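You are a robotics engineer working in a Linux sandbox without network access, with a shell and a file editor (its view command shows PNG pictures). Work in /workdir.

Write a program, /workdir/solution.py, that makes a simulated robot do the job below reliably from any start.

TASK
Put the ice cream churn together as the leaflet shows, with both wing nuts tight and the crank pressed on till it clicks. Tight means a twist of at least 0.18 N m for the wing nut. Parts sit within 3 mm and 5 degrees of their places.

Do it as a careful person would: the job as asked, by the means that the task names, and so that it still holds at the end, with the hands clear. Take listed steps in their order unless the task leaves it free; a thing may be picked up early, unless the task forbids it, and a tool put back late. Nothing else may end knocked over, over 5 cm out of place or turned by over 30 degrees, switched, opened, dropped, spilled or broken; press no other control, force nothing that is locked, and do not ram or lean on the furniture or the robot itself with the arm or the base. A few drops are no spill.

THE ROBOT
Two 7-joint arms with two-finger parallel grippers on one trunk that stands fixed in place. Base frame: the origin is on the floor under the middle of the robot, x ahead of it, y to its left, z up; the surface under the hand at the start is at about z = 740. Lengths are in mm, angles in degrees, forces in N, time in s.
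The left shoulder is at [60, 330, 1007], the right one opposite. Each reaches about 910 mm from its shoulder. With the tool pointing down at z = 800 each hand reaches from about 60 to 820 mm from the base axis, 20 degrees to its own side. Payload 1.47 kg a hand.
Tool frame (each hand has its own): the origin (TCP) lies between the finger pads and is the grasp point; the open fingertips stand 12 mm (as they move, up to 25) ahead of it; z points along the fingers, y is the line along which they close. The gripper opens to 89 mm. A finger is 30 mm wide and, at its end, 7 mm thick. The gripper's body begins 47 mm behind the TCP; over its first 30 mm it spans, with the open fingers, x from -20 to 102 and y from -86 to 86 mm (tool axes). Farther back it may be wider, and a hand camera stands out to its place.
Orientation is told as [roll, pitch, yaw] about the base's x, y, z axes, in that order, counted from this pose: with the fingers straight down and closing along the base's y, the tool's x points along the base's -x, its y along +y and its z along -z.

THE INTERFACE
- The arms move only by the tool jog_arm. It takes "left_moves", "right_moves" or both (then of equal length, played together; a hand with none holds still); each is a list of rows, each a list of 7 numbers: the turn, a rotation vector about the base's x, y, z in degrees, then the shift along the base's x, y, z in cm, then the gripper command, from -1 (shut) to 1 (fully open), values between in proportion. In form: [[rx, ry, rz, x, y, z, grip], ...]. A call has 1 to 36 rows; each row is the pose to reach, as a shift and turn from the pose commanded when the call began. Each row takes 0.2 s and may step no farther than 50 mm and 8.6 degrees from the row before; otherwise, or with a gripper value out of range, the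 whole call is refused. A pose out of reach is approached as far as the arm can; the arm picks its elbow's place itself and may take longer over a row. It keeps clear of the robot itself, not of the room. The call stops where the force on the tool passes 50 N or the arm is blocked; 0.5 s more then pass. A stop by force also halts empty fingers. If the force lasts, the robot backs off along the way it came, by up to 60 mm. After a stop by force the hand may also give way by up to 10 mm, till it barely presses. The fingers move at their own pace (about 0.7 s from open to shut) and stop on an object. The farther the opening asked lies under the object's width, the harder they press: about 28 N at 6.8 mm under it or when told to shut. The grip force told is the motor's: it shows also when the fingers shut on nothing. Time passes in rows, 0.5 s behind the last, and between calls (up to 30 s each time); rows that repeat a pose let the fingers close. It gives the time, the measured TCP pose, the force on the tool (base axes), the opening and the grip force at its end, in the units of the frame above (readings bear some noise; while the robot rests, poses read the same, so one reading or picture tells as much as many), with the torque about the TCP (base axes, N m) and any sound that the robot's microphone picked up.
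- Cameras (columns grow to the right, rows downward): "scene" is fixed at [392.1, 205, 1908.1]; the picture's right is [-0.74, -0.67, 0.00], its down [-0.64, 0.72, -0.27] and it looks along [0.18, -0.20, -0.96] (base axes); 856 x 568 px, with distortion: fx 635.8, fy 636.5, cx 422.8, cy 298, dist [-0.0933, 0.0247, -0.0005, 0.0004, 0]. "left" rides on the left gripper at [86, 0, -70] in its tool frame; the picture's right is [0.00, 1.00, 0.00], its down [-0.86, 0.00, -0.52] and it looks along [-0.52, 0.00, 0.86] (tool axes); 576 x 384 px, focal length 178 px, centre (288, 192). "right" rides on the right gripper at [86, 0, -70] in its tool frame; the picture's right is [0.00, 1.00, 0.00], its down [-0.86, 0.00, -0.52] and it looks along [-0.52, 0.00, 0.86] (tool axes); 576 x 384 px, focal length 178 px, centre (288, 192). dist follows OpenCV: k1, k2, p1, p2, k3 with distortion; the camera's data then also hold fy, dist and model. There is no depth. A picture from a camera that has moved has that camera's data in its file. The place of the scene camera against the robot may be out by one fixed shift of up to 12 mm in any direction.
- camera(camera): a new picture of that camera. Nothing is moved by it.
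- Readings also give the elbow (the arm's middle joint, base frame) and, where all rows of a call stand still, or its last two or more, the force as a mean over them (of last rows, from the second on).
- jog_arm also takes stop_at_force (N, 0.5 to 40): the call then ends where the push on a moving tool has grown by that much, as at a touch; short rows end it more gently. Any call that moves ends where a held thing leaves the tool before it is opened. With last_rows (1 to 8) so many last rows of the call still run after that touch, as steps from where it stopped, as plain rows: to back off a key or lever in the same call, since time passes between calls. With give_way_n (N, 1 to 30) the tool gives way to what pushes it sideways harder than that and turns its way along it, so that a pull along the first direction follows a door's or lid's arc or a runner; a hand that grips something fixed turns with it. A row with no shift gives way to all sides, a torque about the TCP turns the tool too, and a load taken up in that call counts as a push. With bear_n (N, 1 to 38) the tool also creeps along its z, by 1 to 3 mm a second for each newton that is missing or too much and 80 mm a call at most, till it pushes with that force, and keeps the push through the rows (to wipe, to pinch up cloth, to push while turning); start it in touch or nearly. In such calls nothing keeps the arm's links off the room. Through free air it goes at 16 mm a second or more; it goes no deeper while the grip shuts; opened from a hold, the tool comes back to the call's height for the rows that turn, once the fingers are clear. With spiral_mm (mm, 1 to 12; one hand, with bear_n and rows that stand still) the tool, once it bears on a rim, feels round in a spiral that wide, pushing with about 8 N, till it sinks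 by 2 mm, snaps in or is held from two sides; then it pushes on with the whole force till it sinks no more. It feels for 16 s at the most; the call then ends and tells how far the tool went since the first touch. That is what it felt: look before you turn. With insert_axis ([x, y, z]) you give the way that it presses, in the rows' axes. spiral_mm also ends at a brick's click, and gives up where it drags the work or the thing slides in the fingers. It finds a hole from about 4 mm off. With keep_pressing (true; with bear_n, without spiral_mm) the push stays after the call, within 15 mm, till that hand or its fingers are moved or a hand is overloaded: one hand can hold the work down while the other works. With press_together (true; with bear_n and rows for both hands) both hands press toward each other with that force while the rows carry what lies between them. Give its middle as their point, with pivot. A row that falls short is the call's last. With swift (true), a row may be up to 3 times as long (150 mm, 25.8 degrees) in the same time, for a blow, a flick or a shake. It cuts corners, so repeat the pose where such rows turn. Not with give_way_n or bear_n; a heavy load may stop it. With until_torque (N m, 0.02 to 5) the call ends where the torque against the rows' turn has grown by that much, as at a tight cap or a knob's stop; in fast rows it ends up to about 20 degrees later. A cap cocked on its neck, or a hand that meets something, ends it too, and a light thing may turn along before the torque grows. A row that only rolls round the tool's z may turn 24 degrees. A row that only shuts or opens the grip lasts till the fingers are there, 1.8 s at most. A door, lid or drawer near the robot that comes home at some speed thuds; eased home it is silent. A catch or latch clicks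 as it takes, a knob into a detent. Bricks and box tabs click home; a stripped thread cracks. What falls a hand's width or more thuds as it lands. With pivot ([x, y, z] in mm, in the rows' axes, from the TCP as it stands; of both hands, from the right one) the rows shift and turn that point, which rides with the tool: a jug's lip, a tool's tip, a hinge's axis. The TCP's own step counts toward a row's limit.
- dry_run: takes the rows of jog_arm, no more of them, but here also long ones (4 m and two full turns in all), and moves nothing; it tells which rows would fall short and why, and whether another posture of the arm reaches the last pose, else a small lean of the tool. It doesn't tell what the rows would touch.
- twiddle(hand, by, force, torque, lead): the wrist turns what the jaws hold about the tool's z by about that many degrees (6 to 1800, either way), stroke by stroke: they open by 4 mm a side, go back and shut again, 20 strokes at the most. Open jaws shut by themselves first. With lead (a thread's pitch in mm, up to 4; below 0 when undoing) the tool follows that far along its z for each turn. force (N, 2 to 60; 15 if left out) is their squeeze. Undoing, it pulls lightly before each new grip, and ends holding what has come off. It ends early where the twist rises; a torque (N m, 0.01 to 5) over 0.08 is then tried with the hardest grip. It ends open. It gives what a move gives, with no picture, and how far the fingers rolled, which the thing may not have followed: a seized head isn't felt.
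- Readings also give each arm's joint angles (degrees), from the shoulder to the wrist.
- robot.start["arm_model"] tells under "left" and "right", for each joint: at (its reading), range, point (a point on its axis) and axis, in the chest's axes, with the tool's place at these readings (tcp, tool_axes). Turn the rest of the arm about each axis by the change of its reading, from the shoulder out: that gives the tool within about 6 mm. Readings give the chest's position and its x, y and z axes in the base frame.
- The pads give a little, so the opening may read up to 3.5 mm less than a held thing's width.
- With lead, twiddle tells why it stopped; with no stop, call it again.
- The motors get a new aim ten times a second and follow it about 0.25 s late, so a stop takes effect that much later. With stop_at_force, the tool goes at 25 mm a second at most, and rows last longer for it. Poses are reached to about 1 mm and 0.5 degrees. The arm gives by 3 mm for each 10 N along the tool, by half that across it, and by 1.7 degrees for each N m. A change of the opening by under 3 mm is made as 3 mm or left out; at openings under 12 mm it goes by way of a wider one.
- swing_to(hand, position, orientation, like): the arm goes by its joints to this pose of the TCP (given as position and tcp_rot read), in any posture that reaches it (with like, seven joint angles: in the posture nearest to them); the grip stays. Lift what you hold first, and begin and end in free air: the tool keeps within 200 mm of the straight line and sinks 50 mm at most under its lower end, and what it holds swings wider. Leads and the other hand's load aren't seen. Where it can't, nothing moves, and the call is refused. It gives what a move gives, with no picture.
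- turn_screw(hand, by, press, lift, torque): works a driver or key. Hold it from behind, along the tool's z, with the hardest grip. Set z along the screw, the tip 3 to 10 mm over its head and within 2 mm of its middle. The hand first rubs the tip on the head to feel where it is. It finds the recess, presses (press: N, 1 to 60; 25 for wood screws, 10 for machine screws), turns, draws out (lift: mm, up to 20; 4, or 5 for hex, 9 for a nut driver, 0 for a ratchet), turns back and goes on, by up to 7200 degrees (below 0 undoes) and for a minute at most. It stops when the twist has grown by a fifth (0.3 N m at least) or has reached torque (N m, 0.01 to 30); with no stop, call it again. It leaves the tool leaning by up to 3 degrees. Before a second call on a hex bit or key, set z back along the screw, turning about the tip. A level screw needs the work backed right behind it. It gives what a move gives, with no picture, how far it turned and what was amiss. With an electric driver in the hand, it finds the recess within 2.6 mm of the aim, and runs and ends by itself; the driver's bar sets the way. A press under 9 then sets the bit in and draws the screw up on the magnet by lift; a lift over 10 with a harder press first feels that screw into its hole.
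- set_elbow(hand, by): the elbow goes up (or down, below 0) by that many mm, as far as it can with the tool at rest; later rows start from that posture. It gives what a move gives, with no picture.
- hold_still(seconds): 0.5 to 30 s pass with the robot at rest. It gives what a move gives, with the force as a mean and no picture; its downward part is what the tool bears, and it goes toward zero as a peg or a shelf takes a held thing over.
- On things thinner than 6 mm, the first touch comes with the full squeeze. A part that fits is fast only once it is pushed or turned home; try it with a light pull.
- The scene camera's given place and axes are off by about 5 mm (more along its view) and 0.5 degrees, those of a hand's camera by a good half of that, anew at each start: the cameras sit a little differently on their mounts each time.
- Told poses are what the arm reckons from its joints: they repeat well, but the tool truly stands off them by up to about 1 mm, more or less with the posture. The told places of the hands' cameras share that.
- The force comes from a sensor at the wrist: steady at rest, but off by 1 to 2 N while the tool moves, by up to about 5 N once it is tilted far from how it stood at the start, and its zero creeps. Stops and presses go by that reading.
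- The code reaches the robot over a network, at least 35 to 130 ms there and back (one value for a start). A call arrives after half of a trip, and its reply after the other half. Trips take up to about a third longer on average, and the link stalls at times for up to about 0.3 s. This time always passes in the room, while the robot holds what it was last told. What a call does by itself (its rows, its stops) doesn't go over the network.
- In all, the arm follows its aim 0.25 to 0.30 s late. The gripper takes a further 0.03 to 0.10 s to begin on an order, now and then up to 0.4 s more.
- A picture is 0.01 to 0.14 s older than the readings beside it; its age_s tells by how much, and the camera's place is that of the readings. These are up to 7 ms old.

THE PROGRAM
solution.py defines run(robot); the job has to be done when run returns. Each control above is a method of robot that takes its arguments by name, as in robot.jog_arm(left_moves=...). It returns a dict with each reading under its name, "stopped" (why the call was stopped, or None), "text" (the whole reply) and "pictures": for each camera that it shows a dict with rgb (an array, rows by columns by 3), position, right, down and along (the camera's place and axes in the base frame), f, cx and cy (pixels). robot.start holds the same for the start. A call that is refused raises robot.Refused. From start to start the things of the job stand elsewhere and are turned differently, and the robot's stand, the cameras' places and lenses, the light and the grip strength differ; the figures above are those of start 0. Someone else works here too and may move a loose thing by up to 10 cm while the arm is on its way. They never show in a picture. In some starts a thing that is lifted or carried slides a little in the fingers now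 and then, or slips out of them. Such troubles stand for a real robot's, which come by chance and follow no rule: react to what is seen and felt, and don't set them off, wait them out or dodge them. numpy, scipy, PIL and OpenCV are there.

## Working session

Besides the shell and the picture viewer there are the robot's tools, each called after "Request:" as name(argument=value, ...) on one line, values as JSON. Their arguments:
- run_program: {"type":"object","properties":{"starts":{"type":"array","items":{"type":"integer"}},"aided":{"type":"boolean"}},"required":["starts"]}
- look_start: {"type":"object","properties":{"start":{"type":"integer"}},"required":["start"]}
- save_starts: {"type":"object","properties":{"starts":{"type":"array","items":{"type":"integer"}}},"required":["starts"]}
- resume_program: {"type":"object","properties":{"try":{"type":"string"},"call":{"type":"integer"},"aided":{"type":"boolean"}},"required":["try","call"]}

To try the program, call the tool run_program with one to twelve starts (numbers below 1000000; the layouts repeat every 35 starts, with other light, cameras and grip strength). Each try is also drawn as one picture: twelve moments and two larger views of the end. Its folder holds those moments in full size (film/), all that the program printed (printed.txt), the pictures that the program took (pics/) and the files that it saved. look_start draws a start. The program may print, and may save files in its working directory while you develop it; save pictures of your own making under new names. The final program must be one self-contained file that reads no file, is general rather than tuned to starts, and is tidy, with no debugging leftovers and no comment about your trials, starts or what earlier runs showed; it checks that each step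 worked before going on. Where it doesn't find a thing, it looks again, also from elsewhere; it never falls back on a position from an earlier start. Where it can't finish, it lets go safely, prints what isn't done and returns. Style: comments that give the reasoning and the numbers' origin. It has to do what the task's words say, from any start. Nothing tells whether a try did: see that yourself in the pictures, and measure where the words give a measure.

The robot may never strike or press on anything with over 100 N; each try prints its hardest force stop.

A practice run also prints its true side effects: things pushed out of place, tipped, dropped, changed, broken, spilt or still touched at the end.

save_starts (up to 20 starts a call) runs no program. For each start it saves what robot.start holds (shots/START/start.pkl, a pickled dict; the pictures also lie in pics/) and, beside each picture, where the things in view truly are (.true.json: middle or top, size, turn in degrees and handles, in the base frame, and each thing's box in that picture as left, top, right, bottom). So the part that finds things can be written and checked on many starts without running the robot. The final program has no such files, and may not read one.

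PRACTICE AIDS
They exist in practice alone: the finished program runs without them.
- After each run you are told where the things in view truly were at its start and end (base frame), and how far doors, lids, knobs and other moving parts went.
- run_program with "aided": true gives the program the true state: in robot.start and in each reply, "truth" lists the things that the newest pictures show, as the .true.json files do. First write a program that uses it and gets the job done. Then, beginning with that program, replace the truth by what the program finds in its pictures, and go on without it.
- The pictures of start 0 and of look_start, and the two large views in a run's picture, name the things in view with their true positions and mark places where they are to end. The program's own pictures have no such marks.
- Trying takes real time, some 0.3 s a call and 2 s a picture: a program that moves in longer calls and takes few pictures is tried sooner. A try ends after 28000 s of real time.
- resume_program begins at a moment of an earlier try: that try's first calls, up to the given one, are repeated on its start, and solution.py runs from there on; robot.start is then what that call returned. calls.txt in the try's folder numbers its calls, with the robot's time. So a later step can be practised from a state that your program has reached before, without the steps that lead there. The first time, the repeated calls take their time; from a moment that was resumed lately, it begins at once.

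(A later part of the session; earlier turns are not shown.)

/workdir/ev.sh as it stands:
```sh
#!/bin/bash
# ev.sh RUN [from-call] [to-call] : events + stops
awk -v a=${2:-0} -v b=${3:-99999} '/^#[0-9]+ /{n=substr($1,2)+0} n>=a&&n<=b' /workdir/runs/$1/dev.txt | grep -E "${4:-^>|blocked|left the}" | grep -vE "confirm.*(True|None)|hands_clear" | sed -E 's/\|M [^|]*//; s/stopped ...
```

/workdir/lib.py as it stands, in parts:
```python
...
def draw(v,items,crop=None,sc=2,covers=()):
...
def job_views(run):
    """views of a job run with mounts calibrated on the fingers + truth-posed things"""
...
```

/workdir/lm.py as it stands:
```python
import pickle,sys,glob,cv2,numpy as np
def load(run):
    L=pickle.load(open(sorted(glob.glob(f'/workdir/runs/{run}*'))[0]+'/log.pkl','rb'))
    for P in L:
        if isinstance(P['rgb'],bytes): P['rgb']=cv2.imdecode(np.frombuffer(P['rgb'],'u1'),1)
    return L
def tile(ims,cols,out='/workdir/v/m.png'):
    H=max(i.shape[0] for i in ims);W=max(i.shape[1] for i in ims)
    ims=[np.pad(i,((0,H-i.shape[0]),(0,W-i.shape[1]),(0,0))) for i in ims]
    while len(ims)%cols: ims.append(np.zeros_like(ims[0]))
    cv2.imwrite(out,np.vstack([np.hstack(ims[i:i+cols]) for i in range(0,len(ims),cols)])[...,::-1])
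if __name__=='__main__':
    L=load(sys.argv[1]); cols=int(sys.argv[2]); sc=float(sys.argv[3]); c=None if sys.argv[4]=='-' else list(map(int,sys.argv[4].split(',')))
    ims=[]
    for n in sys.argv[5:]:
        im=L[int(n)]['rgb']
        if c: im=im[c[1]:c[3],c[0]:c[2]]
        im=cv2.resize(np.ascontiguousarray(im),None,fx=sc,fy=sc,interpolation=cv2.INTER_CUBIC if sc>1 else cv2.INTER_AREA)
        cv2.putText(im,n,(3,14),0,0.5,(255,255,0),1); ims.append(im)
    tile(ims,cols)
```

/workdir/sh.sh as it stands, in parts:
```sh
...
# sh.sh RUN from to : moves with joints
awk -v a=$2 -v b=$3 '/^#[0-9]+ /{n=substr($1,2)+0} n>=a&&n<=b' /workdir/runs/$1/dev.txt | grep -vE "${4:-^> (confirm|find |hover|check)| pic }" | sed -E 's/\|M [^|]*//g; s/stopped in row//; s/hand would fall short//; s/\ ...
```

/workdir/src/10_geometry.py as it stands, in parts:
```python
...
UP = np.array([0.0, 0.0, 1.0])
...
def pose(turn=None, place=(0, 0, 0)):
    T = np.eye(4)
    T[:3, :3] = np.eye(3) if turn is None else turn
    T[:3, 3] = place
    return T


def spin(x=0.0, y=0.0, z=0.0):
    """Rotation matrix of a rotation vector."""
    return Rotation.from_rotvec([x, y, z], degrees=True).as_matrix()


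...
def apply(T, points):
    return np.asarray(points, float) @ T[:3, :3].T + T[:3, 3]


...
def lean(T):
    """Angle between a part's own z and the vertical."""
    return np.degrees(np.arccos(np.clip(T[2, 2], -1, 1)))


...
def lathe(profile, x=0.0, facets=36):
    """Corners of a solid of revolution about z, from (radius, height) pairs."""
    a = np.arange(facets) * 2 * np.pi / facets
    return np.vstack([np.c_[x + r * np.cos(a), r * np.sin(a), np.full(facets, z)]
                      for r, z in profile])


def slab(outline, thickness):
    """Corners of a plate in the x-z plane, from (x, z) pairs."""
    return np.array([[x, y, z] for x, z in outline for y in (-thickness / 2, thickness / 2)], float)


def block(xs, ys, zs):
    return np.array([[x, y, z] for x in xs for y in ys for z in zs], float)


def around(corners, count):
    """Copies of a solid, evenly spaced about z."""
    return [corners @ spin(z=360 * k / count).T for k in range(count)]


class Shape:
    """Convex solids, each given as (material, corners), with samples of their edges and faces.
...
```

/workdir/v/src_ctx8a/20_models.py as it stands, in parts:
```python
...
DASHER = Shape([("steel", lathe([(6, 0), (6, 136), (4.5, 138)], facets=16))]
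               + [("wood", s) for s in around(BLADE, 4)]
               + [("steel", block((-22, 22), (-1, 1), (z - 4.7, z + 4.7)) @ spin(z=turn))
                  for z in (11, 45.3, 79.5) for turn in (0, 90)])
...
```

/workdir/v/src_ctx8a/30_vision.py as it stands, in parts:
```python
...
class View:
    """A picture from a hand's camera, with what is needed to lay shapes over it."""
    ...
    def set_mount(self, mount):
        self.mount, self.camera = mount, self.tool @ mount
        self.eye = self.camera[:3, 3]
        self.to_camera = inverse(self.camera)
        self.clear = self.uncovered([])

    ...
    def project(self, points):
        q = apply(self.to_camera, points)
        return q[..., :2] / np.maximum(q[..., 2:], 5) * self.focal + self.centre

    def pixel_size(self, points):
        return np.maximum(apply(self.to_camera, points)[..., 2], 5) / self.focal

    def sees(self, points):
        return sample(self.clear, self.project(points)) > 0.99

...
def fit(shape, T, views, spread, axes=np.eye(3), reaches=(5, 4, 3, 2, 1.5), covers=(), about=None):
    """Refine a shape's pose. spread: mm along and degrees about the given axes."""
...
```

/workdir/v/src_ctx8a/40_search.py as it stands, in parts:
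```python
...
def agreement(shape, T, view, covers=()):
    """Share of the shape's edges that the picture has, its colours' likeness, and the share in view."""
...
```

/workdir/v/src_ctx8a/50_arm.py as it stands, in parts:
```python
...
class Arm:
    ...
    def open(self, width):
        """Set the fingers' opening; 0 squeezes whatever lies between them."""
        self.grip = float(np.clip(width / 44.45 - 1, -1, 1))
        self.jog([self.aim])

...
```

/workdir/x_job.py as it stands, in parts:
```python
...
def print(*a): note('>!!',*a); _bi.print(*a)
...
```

```bash
cd /workdir; W=165 ./ev.sh 029_start120 0 330 '^>' | grep -v "^> find [a-z ]* True.*w() " | head -70
```

```text
> find crank False max0.49 last0.00 w()  [4s]
> find Rnut True max0.62 last0.39 w() (519.3 18.2 746.6) yaw101 lean90.0 err 0.3 -0.7 -0.4 t90 y100 [2s]
> find Lnut True max0.51 last0.26 w() (545.2 -340.9 746.8) yaw-54 lean90.0 err -1.8 0.5 -0.2 t90 y-54 
> advance ===== can #18
> find can False max0.69 last0.69 w(12,)  
> plan can L11 l M c1.4 az7 t10 r0>az-39 t10 px-0 d13.0 w72 [2s]
> hover True roll-0 (679.7 407.1 739.7) yaw4 lean0.0 
> check_hold can pinch moved -0.8 -0.0 1.3 turn 0.1 0.1 -0.8 agree 0.81 err 0.9 0.2 -2.0 t0 y122 
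> check_hold can pinch moved 0.9 0.1 -1.4 turn 0.3 -0.5 -0.0 agree 0.69 err 0.8 0.7 -0.4 t0 y121 
> find_off_table can True n1 (656.0 51.2 752.4) yaw-47 lean0.7 0.68 err 0.2 0.6 0.9 t0 y121 
> misfit can 0.33 local (-1.1 0.1 0.9) yaw44 lean0.7 err 0.2 0.6 0.9 t0 y121 
> advance ===== dasher #46
> find dasher False max0.50 last0.07 w(12,)  
> plan dasher L11 l M c1.4 az-32 t10 r0>az-21 t10 px0 d10.0 w12 
> hover True roll-0 (623.7 314.8 739.9) yaw81 lean0.0 
> check_hold dasher pinch moved 1.0 0.1 -4.3 turn 0.3 3.7 -3.3 agree 0.44 err 1.4 0.3 6.8 t3 y4 
> check_hold dasher pinch moved 1.1 -0.1 1.0 turn 0.0 -0.9 -0.4 agree 0.42 err 2.1 -0.0 6.2 t1 y0 
> check_hold dasher pinch moved 0.4 0.0 0.4 turn -0.2 -0.8 0.1 agree 0.42 err 1.6 0.4 5.3 t0 y0 
> check_hold dasher pinch moved 0.4 -0.2 -0.3 turn 0.0 -0.8 -0.7 agree 0.44 err 1.9 -0.2 5.1 t0 y1 
> check_hold dasher pinch moved 0.0 0.2 -0.0 turn 0.1 -0.9 0.8 agree 0.45 err 1.2 0.1 4.5 t0 y-1 
> check_hold dasher pinch moved 0.2 -0.0 -1.5 turn -0.1 -0.3 -0.4 agree 0.45 err 1.5 0.1 6.4 t0 y1 
> check_hold dasher pinch moved -0.1 -0.1 0.4 turn 0.1 0.9 -0.8 agree 0.46 err 2.1 -0.4 5.3 t1 y1 
> check_hold dasher pinch moved 0.2 0.2 0.8 turn 0.5 1.0 -0.1 agree 0.44 err 2.0 -0.1 4.5 t2 y1 
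> check_hold dasher pinch moved -0.3 -0.0 0.1 turn -0.2 -1.2 -0.3 agree 0.48 err 1.2 0.3 3.9 t0 y1 
> check_hold dasher pinch moved 0.2 0.3 -1.3 turn -0.3 0.8 -0.3 agree 0.45 err 1.3 0.2 4.7 t2 y0 
> check_hold dasher pinch moved 0.3 -0.2 0.4 turn 0.2 1.0 0.9 agree 0.44 err 2.1 -0.0 4.0 t2 y-1 
>!! dasher: it does not go in
> advance ===== dasher #153
> look_for ===== dasher #153
> find dasher False max0.51 last0.27 w(250,)  [2s]
> find dasher True max0.54 last0.36 w(250,) (646.6 170.4 763.9) yaw-126 lean90.0 err -39.2 28.9 -0.1 t90 y54 [4s]
> find dasher False max0.56 last0.16 w(12,)  
> plan dasher L11 l M c3.5 az-36 t60 r-0>az-135 t-30 px3 d10.0 w12 
> hover True roll45 (648.0 168.9 764.0) yaw-126 lean90.0 
>!! dasher: the fingers did not close on it
> advance ===== dasher #184
> find dasher False max0.55 last0.20 w(12,)  
> plan dasher L11 l M c5.5 az-36 t60 r0>az-135 t-30 px3 d10.0 w12 
> hover True roll45 (647.7 169.4 764.0) yaw-126 lean90.0 
>!! dasher: the fingers did not close on it
> advance ===== dasher #203
> find dasher False max0.55 last0.18 w(12,)  
> plan dasher L11 l M c7.5 az-36 t60 r0>az-135 t-30 px3 d10.0 w12 
> hover True roll45 (647.3 169.6 764.0) yaw-126 lean90.0 
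>!! dasher: the fingers did not close on it
> advance ===== dasher #222
> find dasher False max0.55 last0.18 w(12,)  
> plan dasher L11 l M c7.6 az-36 t60 r-36>az81 t-30 px-10 d4.0 w12 
> hover True roll45 (647.9 169.6 764.0) yaw-126 lean90.0 
>!! dasher: the fingers did not close on it
> advance ===== dasher #242
> find dasher False max0.56 last0.17 w(12,)  
> plan dasher L11 l M c7.8 az-36 t60 r36>az99 t-30 px-10 d4.0 w12 
> hover True roll45 (648.2 168.6 764.1) yaw-126 lean90.0 
>!! dasher: the fingers did not close on it
> advance ===== dasher #262
> find dasher False max0.56 last0.17 w(12,)  
> plan dasher L11 l lean90@615,234 c2.0 az-36 t5 r0>az-90 t5 px3 d13.0 w12 [17s]
> hover True roll45 (647.8 170.0 763.7) yaw-126 lean90.0 
>!! dasher: the fingers did not close on it
> advance ===== dasher #281
> find dasher False max0.57 last0.23 w(12,)  
> plan dasher L11 r lean90@351,-72 c2.9 az144 t5 r-18>az0 t5 px-0 d13.0 w12 [18s]
> hover True roll45 (646.5 168.2 764.0) yaw-126 lean90.0 
>!! dasher: the fingers did not close on it
> advance ===== dasher #304
> find dasher False max0.57 last0.11 w(12,)  
> plan dasher L11 l lean90@420,-141 c2.5 az-36 t25 r18>az-90 t25 px-3 d13.0 w12 [18s]
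> hover True roll45 (647.1 169.0 763.9) yaw-126 lean90.0 
>!! dasher: the fingers did not close on it
```

View /workdir/runs/029_start120/film.png

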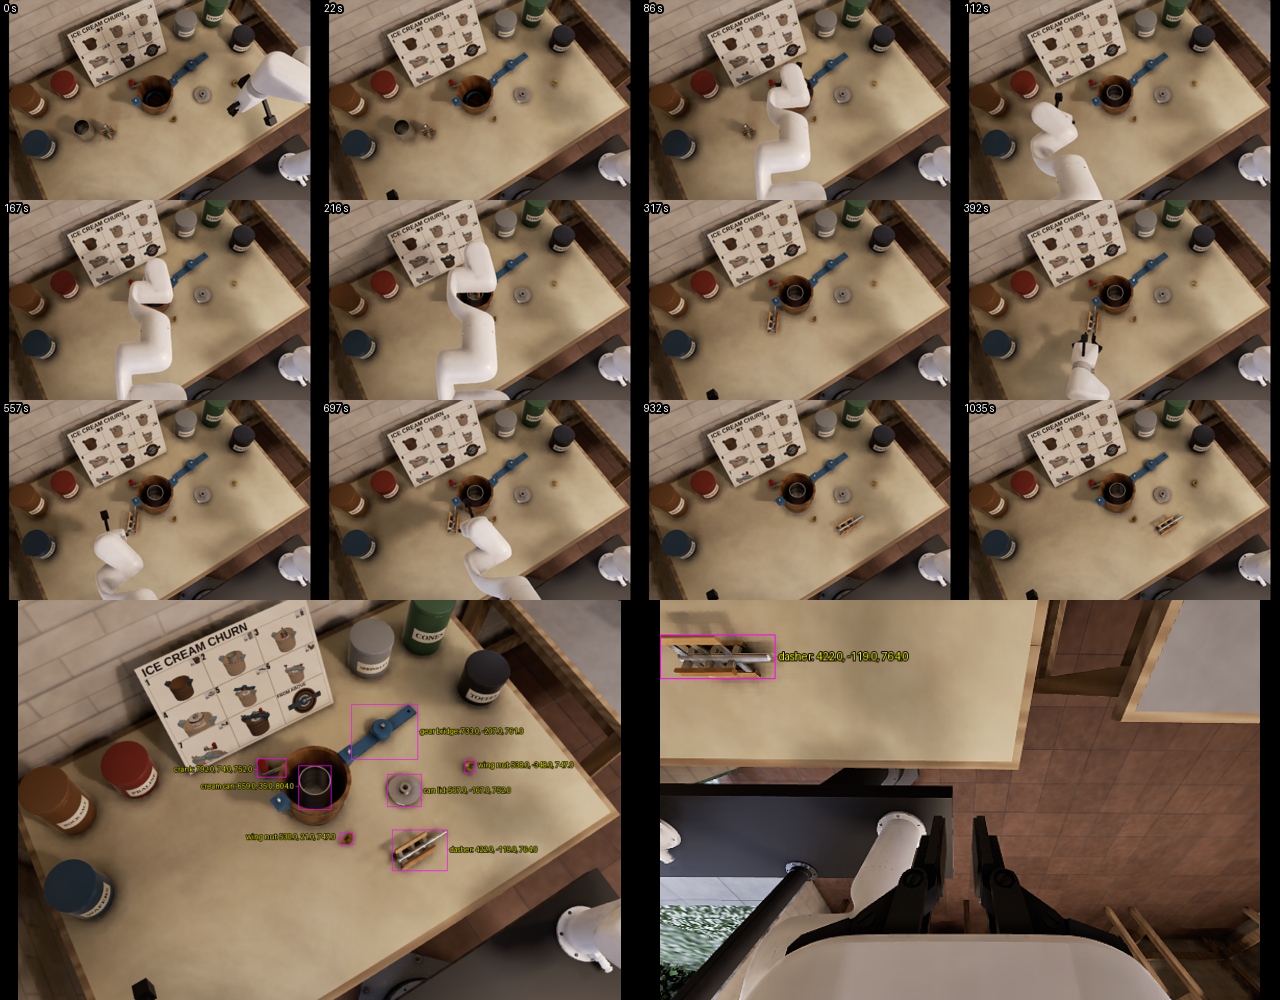

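```bash
cd /workdir && awk '/^#[0-9]+ /{n=substr($1,2)+0} n>=52&&n<=76' runs/029_start120/dev.txt | sed -E 's/\|M [^|]*//g; s/\|J [^|]*//' | cut -c1-150;  awk '/^#[0-9]+ /{n=substr($1,2)+0} n>=138&&n<=172' runs/029_start120/dev.txt | sed -E 's/\|M [^|]*//g; s/\|J [^|]*//' | cut -c1-150
```

```text
#52 pic 13 left 
> confirm pail True max0.68 last0.68 d -1.2 1.4 0.3 err -0.3 1.5 -0.2 t0 y-90 
> confirm dasher True max0.50 last0.50 d 0.2 -0.3 0.1 err 0.1 -0.1 -0.1 t0 y-10 
> confirm lid True max0.80 last0.80 d -0.3 1.4 1.0 err -1.0 0.9 0.5 t0 y125 
> confirm bridge None max-1.00 last-1.00 d 0.0 0.0 0.0 err -0.2 0.4 -0.6 t0 y99 
> confirm right wing nut None max-1.00 last-1.00 d 0.0 0.0 0.0 err 0.0 0.7 -0.2 t90 y-54 
> confirm left wing nut True max0.59 last0.59 d 0.4 -1.3 0.0 err -0.0 1.0 0.0 t90 y100 
> find dasher False max0.50 last0.07 w(12,)  
> plan dasher L11 l M c1.4 az-32 t10 r0>az-21 t10 px0 d10.0 w12 
#55 103 l 1 |p 550.6 236.3 939.6|a -1.6 19.8 -0.2|F 0.0 0.3 0.3|o 28.0|  
#57 105 l 8 |p 621.3 315.6 915.9|a -31.8 9.9 -0.1|F -0.2 -0.2 0.2|o 28.0|  
#58 pic 14 left 
> confirm dasher True max0.45 last0.44 d -0.4 0.9 -0.0 err -0.3 0.8 -0.1 t0 y-10 
> hover True roll-0 (623.7 314.8 739.9) yaw81 lean0.0 
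#59 106 l 2 |p 621.1 316.7 916.1|a -30.2 9.9 0.0|F -0.2 0.0 0.1|o 28.0|  
#60 109 l 10 {'stop_at_force': 6}|p 620.9 316.4 877.7|a -30.3 9.9 0.0|F -0.2 0.3 0.5|o 28.0|  
#61 110 l 1 |p 620.8 316.4 877.7|a -30.3 9.9 0.0|F -0.1 0.2 0.5|o 11.9|  
#62 112 l 3 |p 620.6 316.3 918.4|a -30.2 9.9 0.0|F 0.1 0.2 -0.5|o 11.9|  
#64 115 l 13 |p 651.1 53.1 1049.0|a -21.6 9.7 -0.1|F 0.2 0.1 -0.9|o 11.9|  
#65 pic 15 left 
> check_hold dasher pinch moved 1.0 0.1 -4.3 turn 0.3 3.7 -3.3 agree 0.44 err 1.4 0.3 6.8 t3 y4 
> confirm pail True max0.78 last0.78 d 0.8 -1.3 0.0 err 0.5 0.2 -0.1 t0 y-90 
#66 118 l 2 |p 651.9 51.7 1048.5|a -25.3 6.1 0.3|F 0.1 0.3 -0.7|o 11.9|  
#67 119 l 3 |p 652.0 52.1 1000.6|a -25.3 6.1 0.4|F 0.0 -0.3 -0.9|o 11.9|  
#68 pic 16 left 
> check_hold dasher pinch moved 1.1 -0.1 1.0 turn 0.0 -0.9 -0.4 agree 0.42 err 2.1 -0.0 6.2 t1 y0 
> confirm pail True max0.74 last0.74 d 0.0 0.2 -0.1 err 0.5 0.5 -0.2 t0 y-90 
#69 122 l 2 |p 650.9 52.7 1000.6|a -25.8 6.8 0.3|F 0.0 0.0 -0.6|o 11.9|  
#70 123 l 2 |p 651.0 52.5 995.8|a -25.8 6.8 0.3|F 0.0 -0.2 -0.4|o 11.9|  
#71 130 l 28 {'stop_at_force': 7}|p 651.5 52.5 897.0|a -25.8 6.9 0.3|F -0.1 0.1 0.4|o 11.9| stopped in row 28 (left hand): FORCE;  
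#72 135 l 24 {'stop_at_force': 15}|p 653.0 51.2 896.0|a -26.0 7.7 0.3|F -0.5 0.8 13.7|o 11.9|  
#73 136 l 1 {'stop_at_force': 7}|p 652.8 51.2 895.9|a -25.6 8.0 0.3|F -0.1 0.6 14.2|o 11.9|  
#74 136 l 1 |p 651.9 51.6 896.3|a -25.4 7.3 0.3|F 0.3 -0.3 0.9|o 11.9|  
#75 138 l 5 |p 651.8 51.1 1001.0|a -25.4 7.2 0.3|F -0.1 -0.1 -0.6|o 11.9|  
#76 pic 17 left 
> check_hold dasher pinch moved 0.4 0.0 0.4 turn -0.2 -0.8 0.1 agree 0.42 err 1.6 0.4 5.3 t0 y0 
> confirm pail True max0.78 last0.78 d -0.0 -0.1 0.0 err 0.5 0.4 -0.2 t0 y-90 
#138 287 l 1 |p 648.7 54.0 893.8|a -27.3 8.4 0.3|F 2.1 -1.3 0.9|o 11.9|  
#139 289 l 5 |p 648.4 54.6 1000.0|a -27.3 8.1 0.3|F 0.0 0.0 -0.8|o 11.9|  
#140 pic 25 left 
> check_hold dasher pinch moved 0.3 -0.2 0.4 turn 0.2 1.0 0.9 agree 0.44 err 2.1 -0.0 4.0 t2 y-1 
> confirm pail True max0.77 last0.77 d -0.0 -0.0 0.0 err 0.6 0.4 -0.2 t0 y-90 
#141 292 l 2 |p 649.3 50.8 999.4|a -26.7 7.0 -0.1|F 0.0 -0.1 -0.3|o 11.9|  
#142 292 l 2 |p 649.2 51.0 994.8|a -26.7 7.0 -0.1|F 0.0 0.0 -0.3|o 11.9|  
#143 299 l 28 {'stop_at_force': 7}|p 650.4 50.5 893.3|a -26.7 7.3 0.0|F 1.6 -0.9 0.6|o 11.9| stopped in row 28 (left hand): FORCE;  
#144 304 l 24 {'stop_at_force': 15}|p 650.9 50.0 892.9|a -26.8 7.7 0.2|F -1.1 0.7 12.9|o 11.9|  
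#145 305 l 1 {'stop_at_force': 7}|p 650.9 49.9 892.7|a -26.5 7.8 0.2|F -1.1 0.6 12.9|o 11.9|  
#146 306 l 1 |p 650.4 50.3 892.8|a -26.3 7.4 0.2|F 1.6 -0.7 1.1|o 11.9|  
#147 308 l 5 |p 649.0 50.0 1000.5|a -26.3 7.2 0.3|F -0.1 -0.4 -0.5|o 11.9|  
#149 311 l 15 |p 618.2 318.5 904.0|a -34.4 7.2 0.1|F -0.2 -0.2 0.6|o 0.0| stopped in row 15 (left hand): the held thing left the tool; the commanded p
>!! dasher: it does not go in
> hands_clear 
#150 313 l 1 |p 618.6 318.4 904.1|a -34.4 7.1 0.1|F -0.2 0.0 0.4|o 30.1|  
#151 314 l 3 |p 615.9 319.9 948.9|a -34.4 7.1 0.1|F -0.1 0.0 0.5|o 30.1|  
#153 317 l 12 |p 300.2 479.6 1049.5|a 0.0 -0.1 -0.1|F -0.2 -0.1 0.1|o 30.1|  
> advance ===== dasher #153
> look_for ===== dasher #153
#155 319 l 9 |p 554.7 396.7 999.3|a -1.5 19.7 0.0|F -0.3 0.0 0.5|o 30.1|  
#156 pic 26 left 
#158 321 l 6 |p 551.0 237.0 999.2|a -1.5 19.8 0.0|F -0.3 0.1 0.3|o 30.1|  
#159 pic 27 left 
> confirm pail True max0.65 last0.65 d -0.7 0.9 0.1 err -0.1 1.2 -0.1 t0 y-90 
> confirm bridge None max-1.00 last-1.00 d 0.0 0.0 0.0 err -0.2 0.4 -0.6 t0 y99 
> find dasher False max0.51 last0.27 w(250,)  [2s]
#161 326 l 5 |p 632.9 315.6 999.9|a -1.4 19.8 0.0|F -0.4 -0.2 0.5|o 30.1|  
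#162 pic 28 left 
#164 328 l 6 |p 472.4 319.3 999.4|a -1.4 19.8 0.0|F -0.2 0.0 0.4|o 30.1|  
#165 pic 29 left 
> confirm pail True max0.62 last0.62 d 0.2 0.0 -0.2 err 0.1 1.2 -0.3 t0 y-90 
> confirm bridge None max-1.00 last-1.00 d 0.0 0.0 0.0 err -0.2 0.4 -0.6 t0 y99 
> find dasher True max0.54 last0.36 w(250,) (646.6 170.4 763.9) yaw-126 lean90.0 err -39.2 28.9 -0.1 t90 y54 [4s]
#167 334 l 4 |p 540.4 304.5 939.5|a -12.7 20.0 -0.3|F -0.4 0.1 0.3|o 30.1|  
#168 pic 30 left 
#170 336 l 6 |p 505.2 148.2 939.5|a -12.7 20.1 -0.2|F -0.3 0.2 0.2|o 30.1|  
#171 pic 31 left 
> confirm pail True max0.57 last0.57 d -0.2 -0.7 0.1 err -0.1 0.6 -0.3 t0 y-90 
> confirm dasher True max0.56 last0.56 d 1.0 -0.8 -0.3 err -38.2 28.2 -0.4 t90 y54 
> confirm lid True max0.81 last0.79 d 0.2 0.7 -0.0 err -0.7 1.6 0.4 t0 y125 
> confirm bridge None max-1.00 last-1.00 d 0.0 0.0 0.0 err -0.2 0.4 -0.6 t0 y99 
> confirm right wing nut None max-1.00 last-1.00 d 0.0 0.0 0.0 err 0.0 0.7 -0.2 t90 y-54 
> confirm left wing nut True max0.64 last0.63 d -0.1 1.0 -0.0 err -0.0 1.5 -0.0 t90 y100 
> find dasher False max0.56 last0.16 w(12,)  
> plan dasher L11 l M c3.5 az-36 t60 r-0>az-135 t-30 px3 d10.0 w12 
```

```bash
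cd /workdir && cat > t25.py <<'EOF'
from lib import *
L,V,things=job_views('029_start120')
I=[]
for n in (14,15,16,30,31):
    v=V[n]; t=[t for t in L[n]['truth'] if t['name']=='dasher'][0]; print(n,t)
    c=np.array(t['centre'])
    if t['tilt']<45: T=pose(spin(z=t['yaw']),c-69*UP)
    else:
        R=spin(z=t['yaw'])@spin(x=90)@spin(z=45); T=pose(R,c-R@DASHER.middle)
    print(agreement(DASHER,T,v))
    u=v.project(c).astype(int); u=np.clip(u,70,v.size-70)
    a=draw(v,[],(u[0]-70,u[1]-70,u[0]+70,u[1]+70),2.2) if 0 else None
    box=(u[0]-70,u[1]-70,u[0]+70,u[1]+70)
    I.append((draw(v,[],box,2),draw(v,[(DASHER,T)],box,2)))
tile([i[0] for i in I]+[i[1] for i in I],5)
EOF
OMP_NUM_THREADS=1 timeout 200 python3 t25.py
```

```text
14 {'name': 'dasher', 'centre': [624.0, 314.0, 809.0], 'size': [62.0, 62.0, 138.0], 'yaw': -10.0, 'tilt': 0, 'foot_top_z': [740.0, 878.0]}
(np.float64(0.44371658046314444), np.float32(0.6283368), 1.0)
15 {'name': 'dasher', 'centre': [656.0, 50.0, 978.0], 'size': [62.0, 62.0, 138.0], 'yaw': 4.0, 'tilt': 3, 'foot_top_z': [907.0, 1049.0]}
(np.float64(0.3511790687453526), np.float32(0.8929339), 0.8385922330097088)
16 {'name': 'dasher', 'centre': [653.0, 51.0, 929.0], 'size': [62.0, 62.0, 138.0], 'yaw': 0.0, 'tilt': 1, 'foot_top_z': [859.0, 998.0]}
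(np.float64(0.3869177911345105), np.float32(0.89109904), 0.8374558303886925)
30 {'name': 'dasher', 'centre': [630.0, 182.0, 764.0], 'size': [62.0, 62.0, 138.0], 'yaw': 54.0, 'tilt': 90, 'foot_top_z': [720.0, 808.0]}
(np.float64(0.5378020260998916), np.float32(0.7646807), 1.0)
31 {'name': 'dasher', 'centre': [630.0, 182.0, 764.0], 'size': [62.0, 62.0, 138.0], 'yaw': 54.0, 'tilt': 90, 'foot_top_z': [720.0, 808.0]}
(np.float64(0.6057803541172176), np.float32(0.7916689), 1.0)
```

View /workdir/v/m.png

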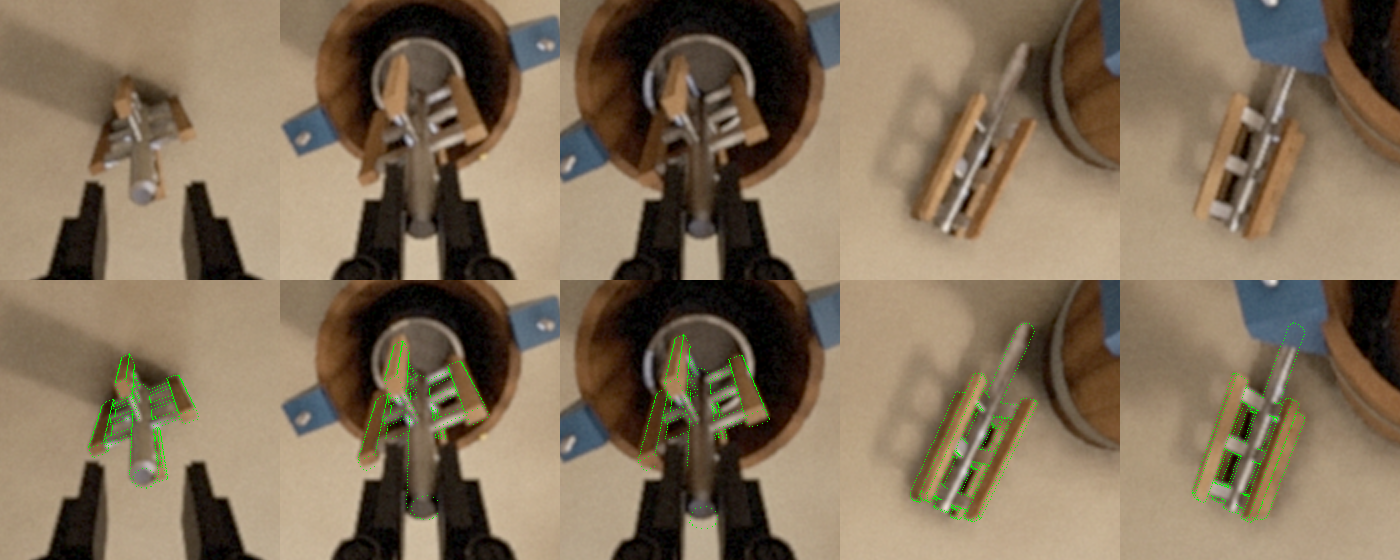

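```bash
cd /workdir && for f in runs/02[5689]*/dev.txt; do grep -h "check_hold dasher" $f | head -2 | awk -v f=${f:5:12} '{printf "%s moved %s turn %s agree %s errz %s t%s | ", (NR==1?f:""), $8, $11, $14, $18, $19} END{print ""}'; done | grep . | cut -c1-140
```

```text
025_start10/ moved -0.5 turn -0.1 agree 0.70 errz 0.3 tt0 |  moved -0.4 turn -0.2 agree 0.70 errz 1.2 tt0 | 
025_start11/ moved -0.8 turn -0.1 agree 0.66 errz 1.4 tt90 |  moved 0.1 turn -0.1 agree 0.58 errz -0.1 tt0 | 
025_start12/ moved -0.1 turn 0.7 agree 0.60 errz -0.1 tt0 |  moved -1.4 turn 0.7 agree 0.58 errz 1.3 tt1 | 
025_start13/ moved -0.4 turn 0.1 agree 0.59 errz 0.3 tt0 |  moved -0.6 turn -0.0 agree 0.61 errz 0.5 tt0 | 
025_start14/ moved 1.3 turn 2.4 agree 0.58 errz -0.8 tt81 |  moved 0.2 turn 0.1 agree 0.49 errz -0.6 tt0 | 
025_start16/ moved 0.1 turn -0.1 agree 0.89 errz -1.1 tt89 |  moved -1.4 turn 0.8 agree 0.54 errz 4.1 tt0 | 
025_start8/d moved 2.0 turn 1.3 agree 0.54 errz -1.7 tt1 |  moved -1.0 turn -0.6 agree 0.63 errz 0.1 tt1 | 
025_start9/d moved -0.1 turn -1.7 agree 0.78 errz -0.5 tt2 | 
026_start56/ moved -0.9 turn 0.4 agree 0.49 errz 0.2 tt0 |  moved 1.3 turn 0.0 agree 0.47 errz -0.5 tt1 | 
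026_start57/ moved -1.1 turn -0.2 agree 0.41 errz 1.7 tt0 |  moved -1.3 turn -0.1 agree 0.44 errz 3.4 tt0 | 
026_start58/ moved -1.9 turn 0.0 agree 0.55 errz 1.5 tt0 |  moved -1.2 turn -1.2 agree 0.59 errz 3.1 tt0 | 
026_start60/ moved 0.3 turn 0.4 agree 0.62 errz -0.6 tt0 |  moved 0.1 turn 0.4 agree 0.60 errz -1.0 tt0 | 
026_start63/ moved -2.2 turn -0.8 agree 0.58 errz 2.1 tt0 |  moved -0.2 turn 0.2 agree 0.56 errz 2.2 tt1 | 
026_start64/ moved -0.4 turn -0.4 agree 0.60 errz 1.3 tt0 |  moved 1.6 turn 0.0 agree 0.55 errz 4.1 tt0 | 
026_start65/ moved -0.8 turn 0.0 agree 0.59 errz 0.4 tt0 |  moved -0.3 turn -0.4 agree 0.59 errz 0.7 tt0 | 
026_start66/ moved -0.3 turn 0.2 agree 0.66 errz -0.2 tt0 |  moved -0.5 turn -0.3 agree 0.69 errz 1.2 tt0 | 
026_start67/ moved 0.3 turn 0.4 agree 0.59 errz -0.3 tt0 |  moved -0.4 turn -0.3 agree 0.57 errz 0.5 tt1 | 
026_start87/ moved -0.5 turn -0.8 agree 0.64 errz 0.7 tt0 |  moved -0.1 turn -0.2 agree 0.69 errz 1.0 tt1 | 
026_start88/ moved -1.8 turn 0.0 agree 0.46 errz 1.4 tt0 |  moved -0.4 turn -1.4 agree 0.46 errz 2.3 tt0 | 
028_start58/ moved -0.9 turn 0.5 agree 0.59 errz 0.6 tt0 |  moved 0.1 turn 0.2 agree 0.60 errz 0.5 tt1 | 
028_start68/ moved -0.1 turn -0.5 agree 0.71 errz 0.1 tt90 |  moved 0.1 turn -0.1 agree 0.47 errz 1.4 tt0 | 
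028_start70/ moved -0.7 turn -0.9 agree 0.64 errz 1.2 tt0 |  moved -0.0 turn -0.1 agree 0.62 errz 1.2 tt1 | 
028_start72/ moved -1.2 turn -1.1 agree 0.55 errz 1.2 tt0 |  moved -0.1 turn 0.0 agree 0.57 errz 1.2 tt1 | 
028_start73/ moved -2.0 turn 0.9 agree 0.38 errz 2.8 tt0 |  moved -0.7 turn -1.0 agree 0.45 errz 3.6 tt1 | 
028_start75/ moved -4.8 turn 0.3 agree 0.41 errz 5.5 tt0 |  moved -4.1 turn -0.1 agree 0.45 errz 8.6 tt0 | 
028_start77/ moved -0.5 turn 0.2 agree 0.56 errz -0.1 tt1 |  moved 0.1 turn 0.2 agree 0.53 errz 0.8 tt0 | 
028_start78/ moved -2.1 turn 0.6 agree 0.40 errz 2.2 tt0 |  moved -0.6 turn -1.1 agree 0.43 errz 1.9 tt1 | 
028_start79/ moved 0.2 turn -0.2 agree 0.49 errz 0.4 tt0 |  moved -0.7 turn 0.8 agree 0.56 errz 0.6 tt0 | 
028_start80/ moved -1.3 turn -0.1 agree 0.61 errz 1.1 tt0 |  moved -0.3 turn -0.2 agree 0.64 errz 1.6 tt0 | 
028_start81/ moved 0.5 turn 0.2 agree 0.55 errz -0.8 tt0 |  moved -0.6 turn -0.2 agree 0.54 errz 0.4 tt0 | 
029_start106 moved -0.1 turn 0.1 agree 0.71 errz -0.2 tt0 |  moved -0.4 turn -0.2 agree 0.73 errz 0.4 tt0 | 
029_start111 moved 3.2 turn -1.0 agree 0.57 errz 0.8 tt1 |  moved 0.3 turn 0.1 agree 0.57 errz 0.5 tt0 | 
029_start117 moved -0.6 turn 1.5 agree 0.38 errz 1.4 tt1 |  moved 0.5 turn 1.1 agree 0.33 errz 0.9 tt1 | 
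029_start118 moved 0.5 turn -0.8 agree 0.69 errz 1.6 tt0 |  moved 0.3 turn -0.1 agree 0.68 errz 1.3 tt1 | 
029_start119 moved -0.3 turn -0.8 agree 0.50 errz 0.2 tt0 |  moved 0.7 turn 0.8 agree 0.50 errz -1.3 tt1 | 
029_start120 moved -4.3 turn 3.7 agree 0.44 errz 6.8 tt3 |  moved 1.0 turn -0.9 agree 0.42 errz 6.2 tt1 | 
029_start121 moved 0.2 turn 0.1 agree 0.53 errz 0.4 tt0 |  moved -1.6 turn -1.1 agree 0.55 errz 2.9 tt0 | 
029_start124 moved -1.7 turn -0.1 agree 0.65 errz 2.2 tt0 |  moved -0.8 turn -0.7 agree 0.65 errz 2.7 tt0 | 
029_start125 moved -0.8 turn 0.3 agree 0.58 errz 1.0 tt0 |  moved -1.2 turn -1.0 agree 0.58 errz 2.3 tt0 | 
029_start129 moved -1.4 turn -0.1 agree 0.64 errz 1.6 tt0 |  moved -0.8 turn -0.7 agree 0.66 errz 2.4 tt0 | 
029_start131 moved -2.4 turn -0.9 agree 0.51 errz 2.9 tt0 |  moved -1.7 turn 0.2 agree 0.45 errz 5.1 tt1 | 
029_start132 moved -0.4 turn -0.1 agree 0.62 errz 0.0 tt0 |  moved 0.2 turn -0.1 agree 0.61 errz -0.2 tt0 | 
```

```bash
cd /workdir && cat > t25.py <<'EOF'
from lib import *
L,V,things=job_views('029_start120')
I=[]
for n in (15,16):
    v=V[n]; t=[t for t in L[n]['truth'] if t['name']=='dasher'][0]
    c=np.array(t['centre'])
    T=pose(spin(z=t['yaw']),c-69*UP)
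    F=fit(DASHER,T,[v],[3, 0.7, 3, 1, 4, 1.5],v.tool[:3,:3],(8,5,3,2,1.5),about=apply(v.tool,(0,0,12)))
    print(apply(F,DASHER.middle)-c,lean(F),agreement(DASHER,F,v),agreement(DASHER,T,v))
    u=v.project(c).astype(int); box=(u[0]-45,u[1]-45,u[0]+45,u[1]+65)
    I+=[draw(v,[],box,4),draw(v,[(DASHER,F)],box,4)]
tile(I,4)
EOF
OMP_NUM_THREADS=1 timeout 200 python3 t25.py
```

```text
[ 2.21 -0.13  3.48] 1.565277714438711 (np.float64(0.4193473687352003), np.float32(0.8886113), 0.8290598290598291) (np.float64(0.3511790687453526), np.float32(0.8929339), 0.8385922330097088)
[2.04 0.05 3.5 ] 1.8170028720265001 (np.float64(0.4250976074083249), np.float32(0.9111558), 0.8276283618581907) (np.float64(0.3869177911345105), np.float32(0.89109904), 0.8374558303886925)
```

View /workdir/v/m.png

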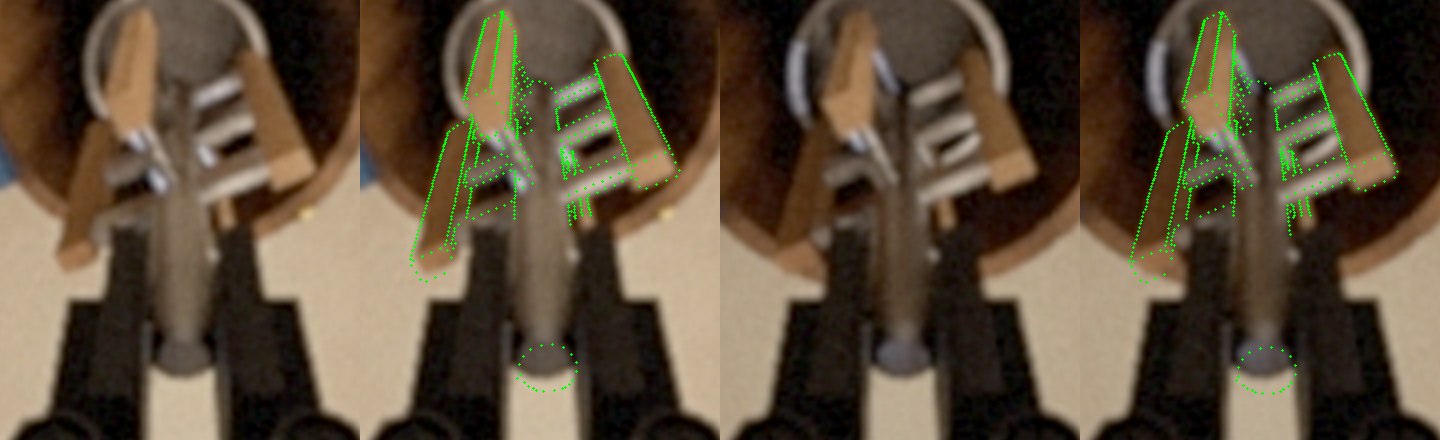

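```bash
cd /workdir && cat > t26.py <<'EOF'
from lib import *
import os,re,pickle
from multiprocessing import Pool
def one(run):
    try: L,V,things=job_views(run)
    except Exception as e: return []
    txt=open(f'runs/{run}/dev.txt').read()
    held=[int(m) for m in re.findall(r'pic (\d+) \w+ \n> check_hold dasher',txt)][:3]
    out=[]
    for n,(P,v) in enumerate(zip(L,V)):
        t=[t for t in P['truth'] or [] if t['name']=='dasher']
        if not t: continue
        t=t[0]; c=np.array(t['centre'])
        kind='held' if n in held and t['tilt']<10 else 'stand' if n>5 and c[2]==809 and t['tilt']==0 else 'lying' if t['tilt']==90 and abs(c[2]-764)<1.5 else None
        if kind and v.pixel_size(c)<1.7 and v.sees(c[None])[0] or kind=='held':
            out.append((run,n,kind,t,P['rgb'],v.tool,v.mount,v.opening,v.table_colour,{k:P[k] for k in('right','down','along','f','cx','cy')}))
    st=[o for o in out if o[2]=='stand'][-3:]; ly=[o for o in out if o[2]=='lying'][:14]
    return [o for o in out if o[2]=='held']+st+ly
if __name__=='__main__':
    runs=sorted(r for r in os.listdir('runs') if r[:3] in('025','026','028','029'))
    with Pool(2) as p: R=sum(p.map(one,runs),[])
    pickle.dump(R,open('v/dasher.pkl','wb')); print(collections.Counter(r[2] for r in R))
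EOF
OMP_NUM_THREADS=1 timeout 550 python3 t26.py
```

```text
Counter({'stand': 135, 'held': 88, 'lying': 45})
```

```bash
cd /workdir && cat > t27.py <<'EOF'
from lib import *
import pickle,sys
from multiprocessing import Pool
R=pickle.load(open('v/dasher.pkl','rb'))
def view(r):
    run,n,kind,t,rgb,tool,mount,op,col,P=r; v=View(dict(P,rgb=rgb),tool[:3,3],op); v.set_mount(mount); v.table_colour=col; return v
def model(top=88,ri=22,ro=31,th=6,zs=(11,45.3,79.5),hh=4.7,st=1,shaft=138,rs=6,dz=0,bot=0):
    B=slab([(ri,bot),(ro-4,bot),(ro,bot+4),(ro,top),(ri,top)],th)
    return Shape([("steel", lathe([(rs, 0), (rs, shaft-2), (rs-1.5, shaft)], facets=16))]+[("wood", s) for s in around(B, 4)]
      +[("steel", block((-ri, ri), (-st, st), (z+dz - hh, z+dz + hh)) @ spin(z=turn)) for z in zs for turn in (0, 90)])
def truth(r,S):
    t=r[3]; c=np.array(t['centre'])
    if r[2]=='lying':
        Rm=spin(z=t['yaw'])@spin(x=90)@spin(z=45); return pose(Rm,c-Rm@(69*UP))
    return pose(spin(z=t['yaw']),c-69*UP)
_V={}
def score(kw):
    S=model(**kw); out={'stand':[],'held':[],'lying':[]}; ez=[]
    for k,r in enumerate(R):
        if k%3 and r[2]=='stand' or (k%2 and r[2]!='stand'): continue
        v=_V.get(k) or _V.setdefault(k,view(r)); T=truth(r,S)
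        if r[2]=='held':
            F=fit(S,T,[v],[3,.7,3,1,4,1.5],v.tool[:3,:3],(8,5,3,2,1.5),about=apply(v.tool,(0,0,12))); ez.append((F-T)[2,3])
        else: F=fit(S,T,[v],[3,3,.3,.01,.01,3],reaches=(3,2,1.5))
        out[r[2]].append(agreement(S,F,v)[0])
    return f"{kw} stand {np.mean(out['stand']):.3f} lying {np.mean(out['lying']):.3f} held {np.mean(out['held']):.3f} ez {np.mean(ez):.2f} sd {np.std(ez):.2f} max {np.max(np.abs(ez)):.1f}"
if __name__=='__main__':
    K=eval(sys.argv[1])
    with Pool(2) as p:
        for s in p.imap(score,K): print(s,flush=True)
EOF
OMP_NUM_THREADS=1 timeout 560 python3 t27.py "[{},dict(zs=()),dict(top=86.5),dict(top=89.5),dict(dz=-1.5),dict(dz=1.5),dict(hh=3.7),dict(hh=5.5),dict(st=2),dict(ro=30.3),dict(ro=31.7),dict(ri=21),dict(ri=23),dict(th=5),dict(th=7),dict(bot=2)]"
```

```text
{} stand 0.596 lying 0.569 held 0.557 ez 1.21 sd 1.30 max 5.3
{'zs': ()} stand 0.595 lying 0.579 held 0.557 ez 0.37 sd 0.77 max 2.6
{'top': 86.5} stand 0.596 lying 0.564 held 0.563 ez 2.06 sd 1.36 max 5.7
{'top': 89.5} stand 0.588 lying 0.563 held 0.556 ez 0.60 sd 1.41 max 4.6
{'dz': -1.5} stand 0.605 lying 0.562 held 0.563 ez 0.61 sd 1.05 max 4.3
{'dz': 1.5} stand 0.587 lying 0.554 held 0.571 ez 1.23 sd 1.18 max 4.6
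{'hh': 3.7} stand 0.589 lying 0.540 held 0.555 ez 1.04 sd 1.22 max 5.7
{'hh': 5.5} stand 0.606 lying 0.577 held 0.565 ez 1.03 sd 1.21 max 4.4
{'st': 2} stand 0.638 lying 0.573 held 0.615 ez 0.64 sd 0.90 max 3.0
{'ro': 30.3} stand 0.599 lying 0.563 held 0.544 ez 2.78 sd 1.32 max 7.5
{'ro': 31.7} stand 0.569 lying 0.542 held 0.569 ez -0.34 sd 1.34 max 2.7
{'ri': 21} stand 0.579 lying 0.563 held 0.540 ez 1.22 sd 1.31 max 5.0
{'ri': 23} stand 0.566 lying 0.537 held 0.526 ez 1.16 sd 1.30 max 5.6
{'th': 5} stand 0.594 lying 0.562 held 0.542 ez 1.21 sd 1.61 max 5.8
{'th': 7} stand 0.575 lying 0.562 held 0.555 ez 0.76 sd 1.31 max 4.4
{'bot': 2} stand 0.597 lying 0.567 held 0.559 ez 1.04 sd 1.34 max 5.2
```

```bash
cd /workdir && OMP_NUM_THREADS=1 timeout 570 python3 t27.py "[dict(st=2.5),dict(st=3),dict(st=2,hh=4),dict(st=2,hh=5.5),dict(st=2,dz=-1),dict(st=2.5,dz=-1),dict(st=2.5,hh=4,dz=-1),dict(st=2,top=87),dict(st=2,top=89),dict(st=2,ro=31.3),dict(st=2,zs=(10,44,78),hh=5),dict(st=2,zs=(12,45,78),hh=5),dict(st=2,zs=(10,44,80),hh=5),dict(st=2,rs=5.6),dict(st=2,shaft=137),dict(st=2,th=5.5)]"
```

```text
{'st': 2.5} stand 0.627 lying 0.571 held 0.615 ez 0.70 sd 0.89 max 3.4
{'st': 3} stand 0.603 lying 0.575 held 0.582 ez 0.82 sd 0.76 max 2.6
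{'st': 2, 'hh': 4} stand 0.636 lying 0.554 held 0.615 ez 0.78 sd 0.86 max 2.7
{'st': 2, 'hh': 5.5} stand 0.634 lying 0.577 held 0.609 ez 0.49 sd 0.88 max 3.0
{'st': 2, 'dz': -1} stand 0.639 lying 0.572 held 0.618 ez 1.05 sd 0.90 max 3.0
{'st': 2.5, 'dz': -1} stand 0.629 lying 0.569 held 0.611 ez 1.03 sd 0.97 max 3.7
{'st': 2.5, 'hh': 4, 'dz': -1} stand 0.634 lying 0.557 held 0.613 ez 1.32 sd 0.99 max 3.6
{'st': 2, 'top': 87} stand 0.639 lying 0.570 held 0.609 ez 0.81 sd 0.88 max 2.7
{'st': 2, 'top': 89} stand 0.631 lying 0.570 held 0.615 ez 0.48 sd 0.97 max 2.9
{'st': 2, 'ro': 31.3} stand 0.630 lying 0.567 held 0.621 ez -0.26 sd 1.10 max 3.8
{'st': 2, 'zs': (10, 44, 78), 'hh': 5} stand 0.637 lying 0.573 held 0.612 ez 1.09 sd 0.92 max 2.9
{'st': 2, 'zs': (12, 45, 78), 'hh': 5} stand 0.636 lying 0.572 held 0.611 ez 0.72 sd 0.92 max 3.1
{'st': 2, 'zs': (10, 44, 80), 'hh': 5} stand 0.632 lying 0.566 held 0.609 ez 0.78 sd 0.83 max 2.9
{'st': 2, 'rs': 5.6} stand 0.637 lying 0.580 held 0.623 ez 0.67 sd 0.92 max 3.6
{'st': 2, 'shaft': 137} stand 0.634 lying 0.571 held 0.615 ez 0.85 sd 0.97 max 3.6
{'st': 2, 'th': 5.5} stand 0.637 lying 0.571 held 0.607 ez 0.71 sd 0.93 max 3.1
```

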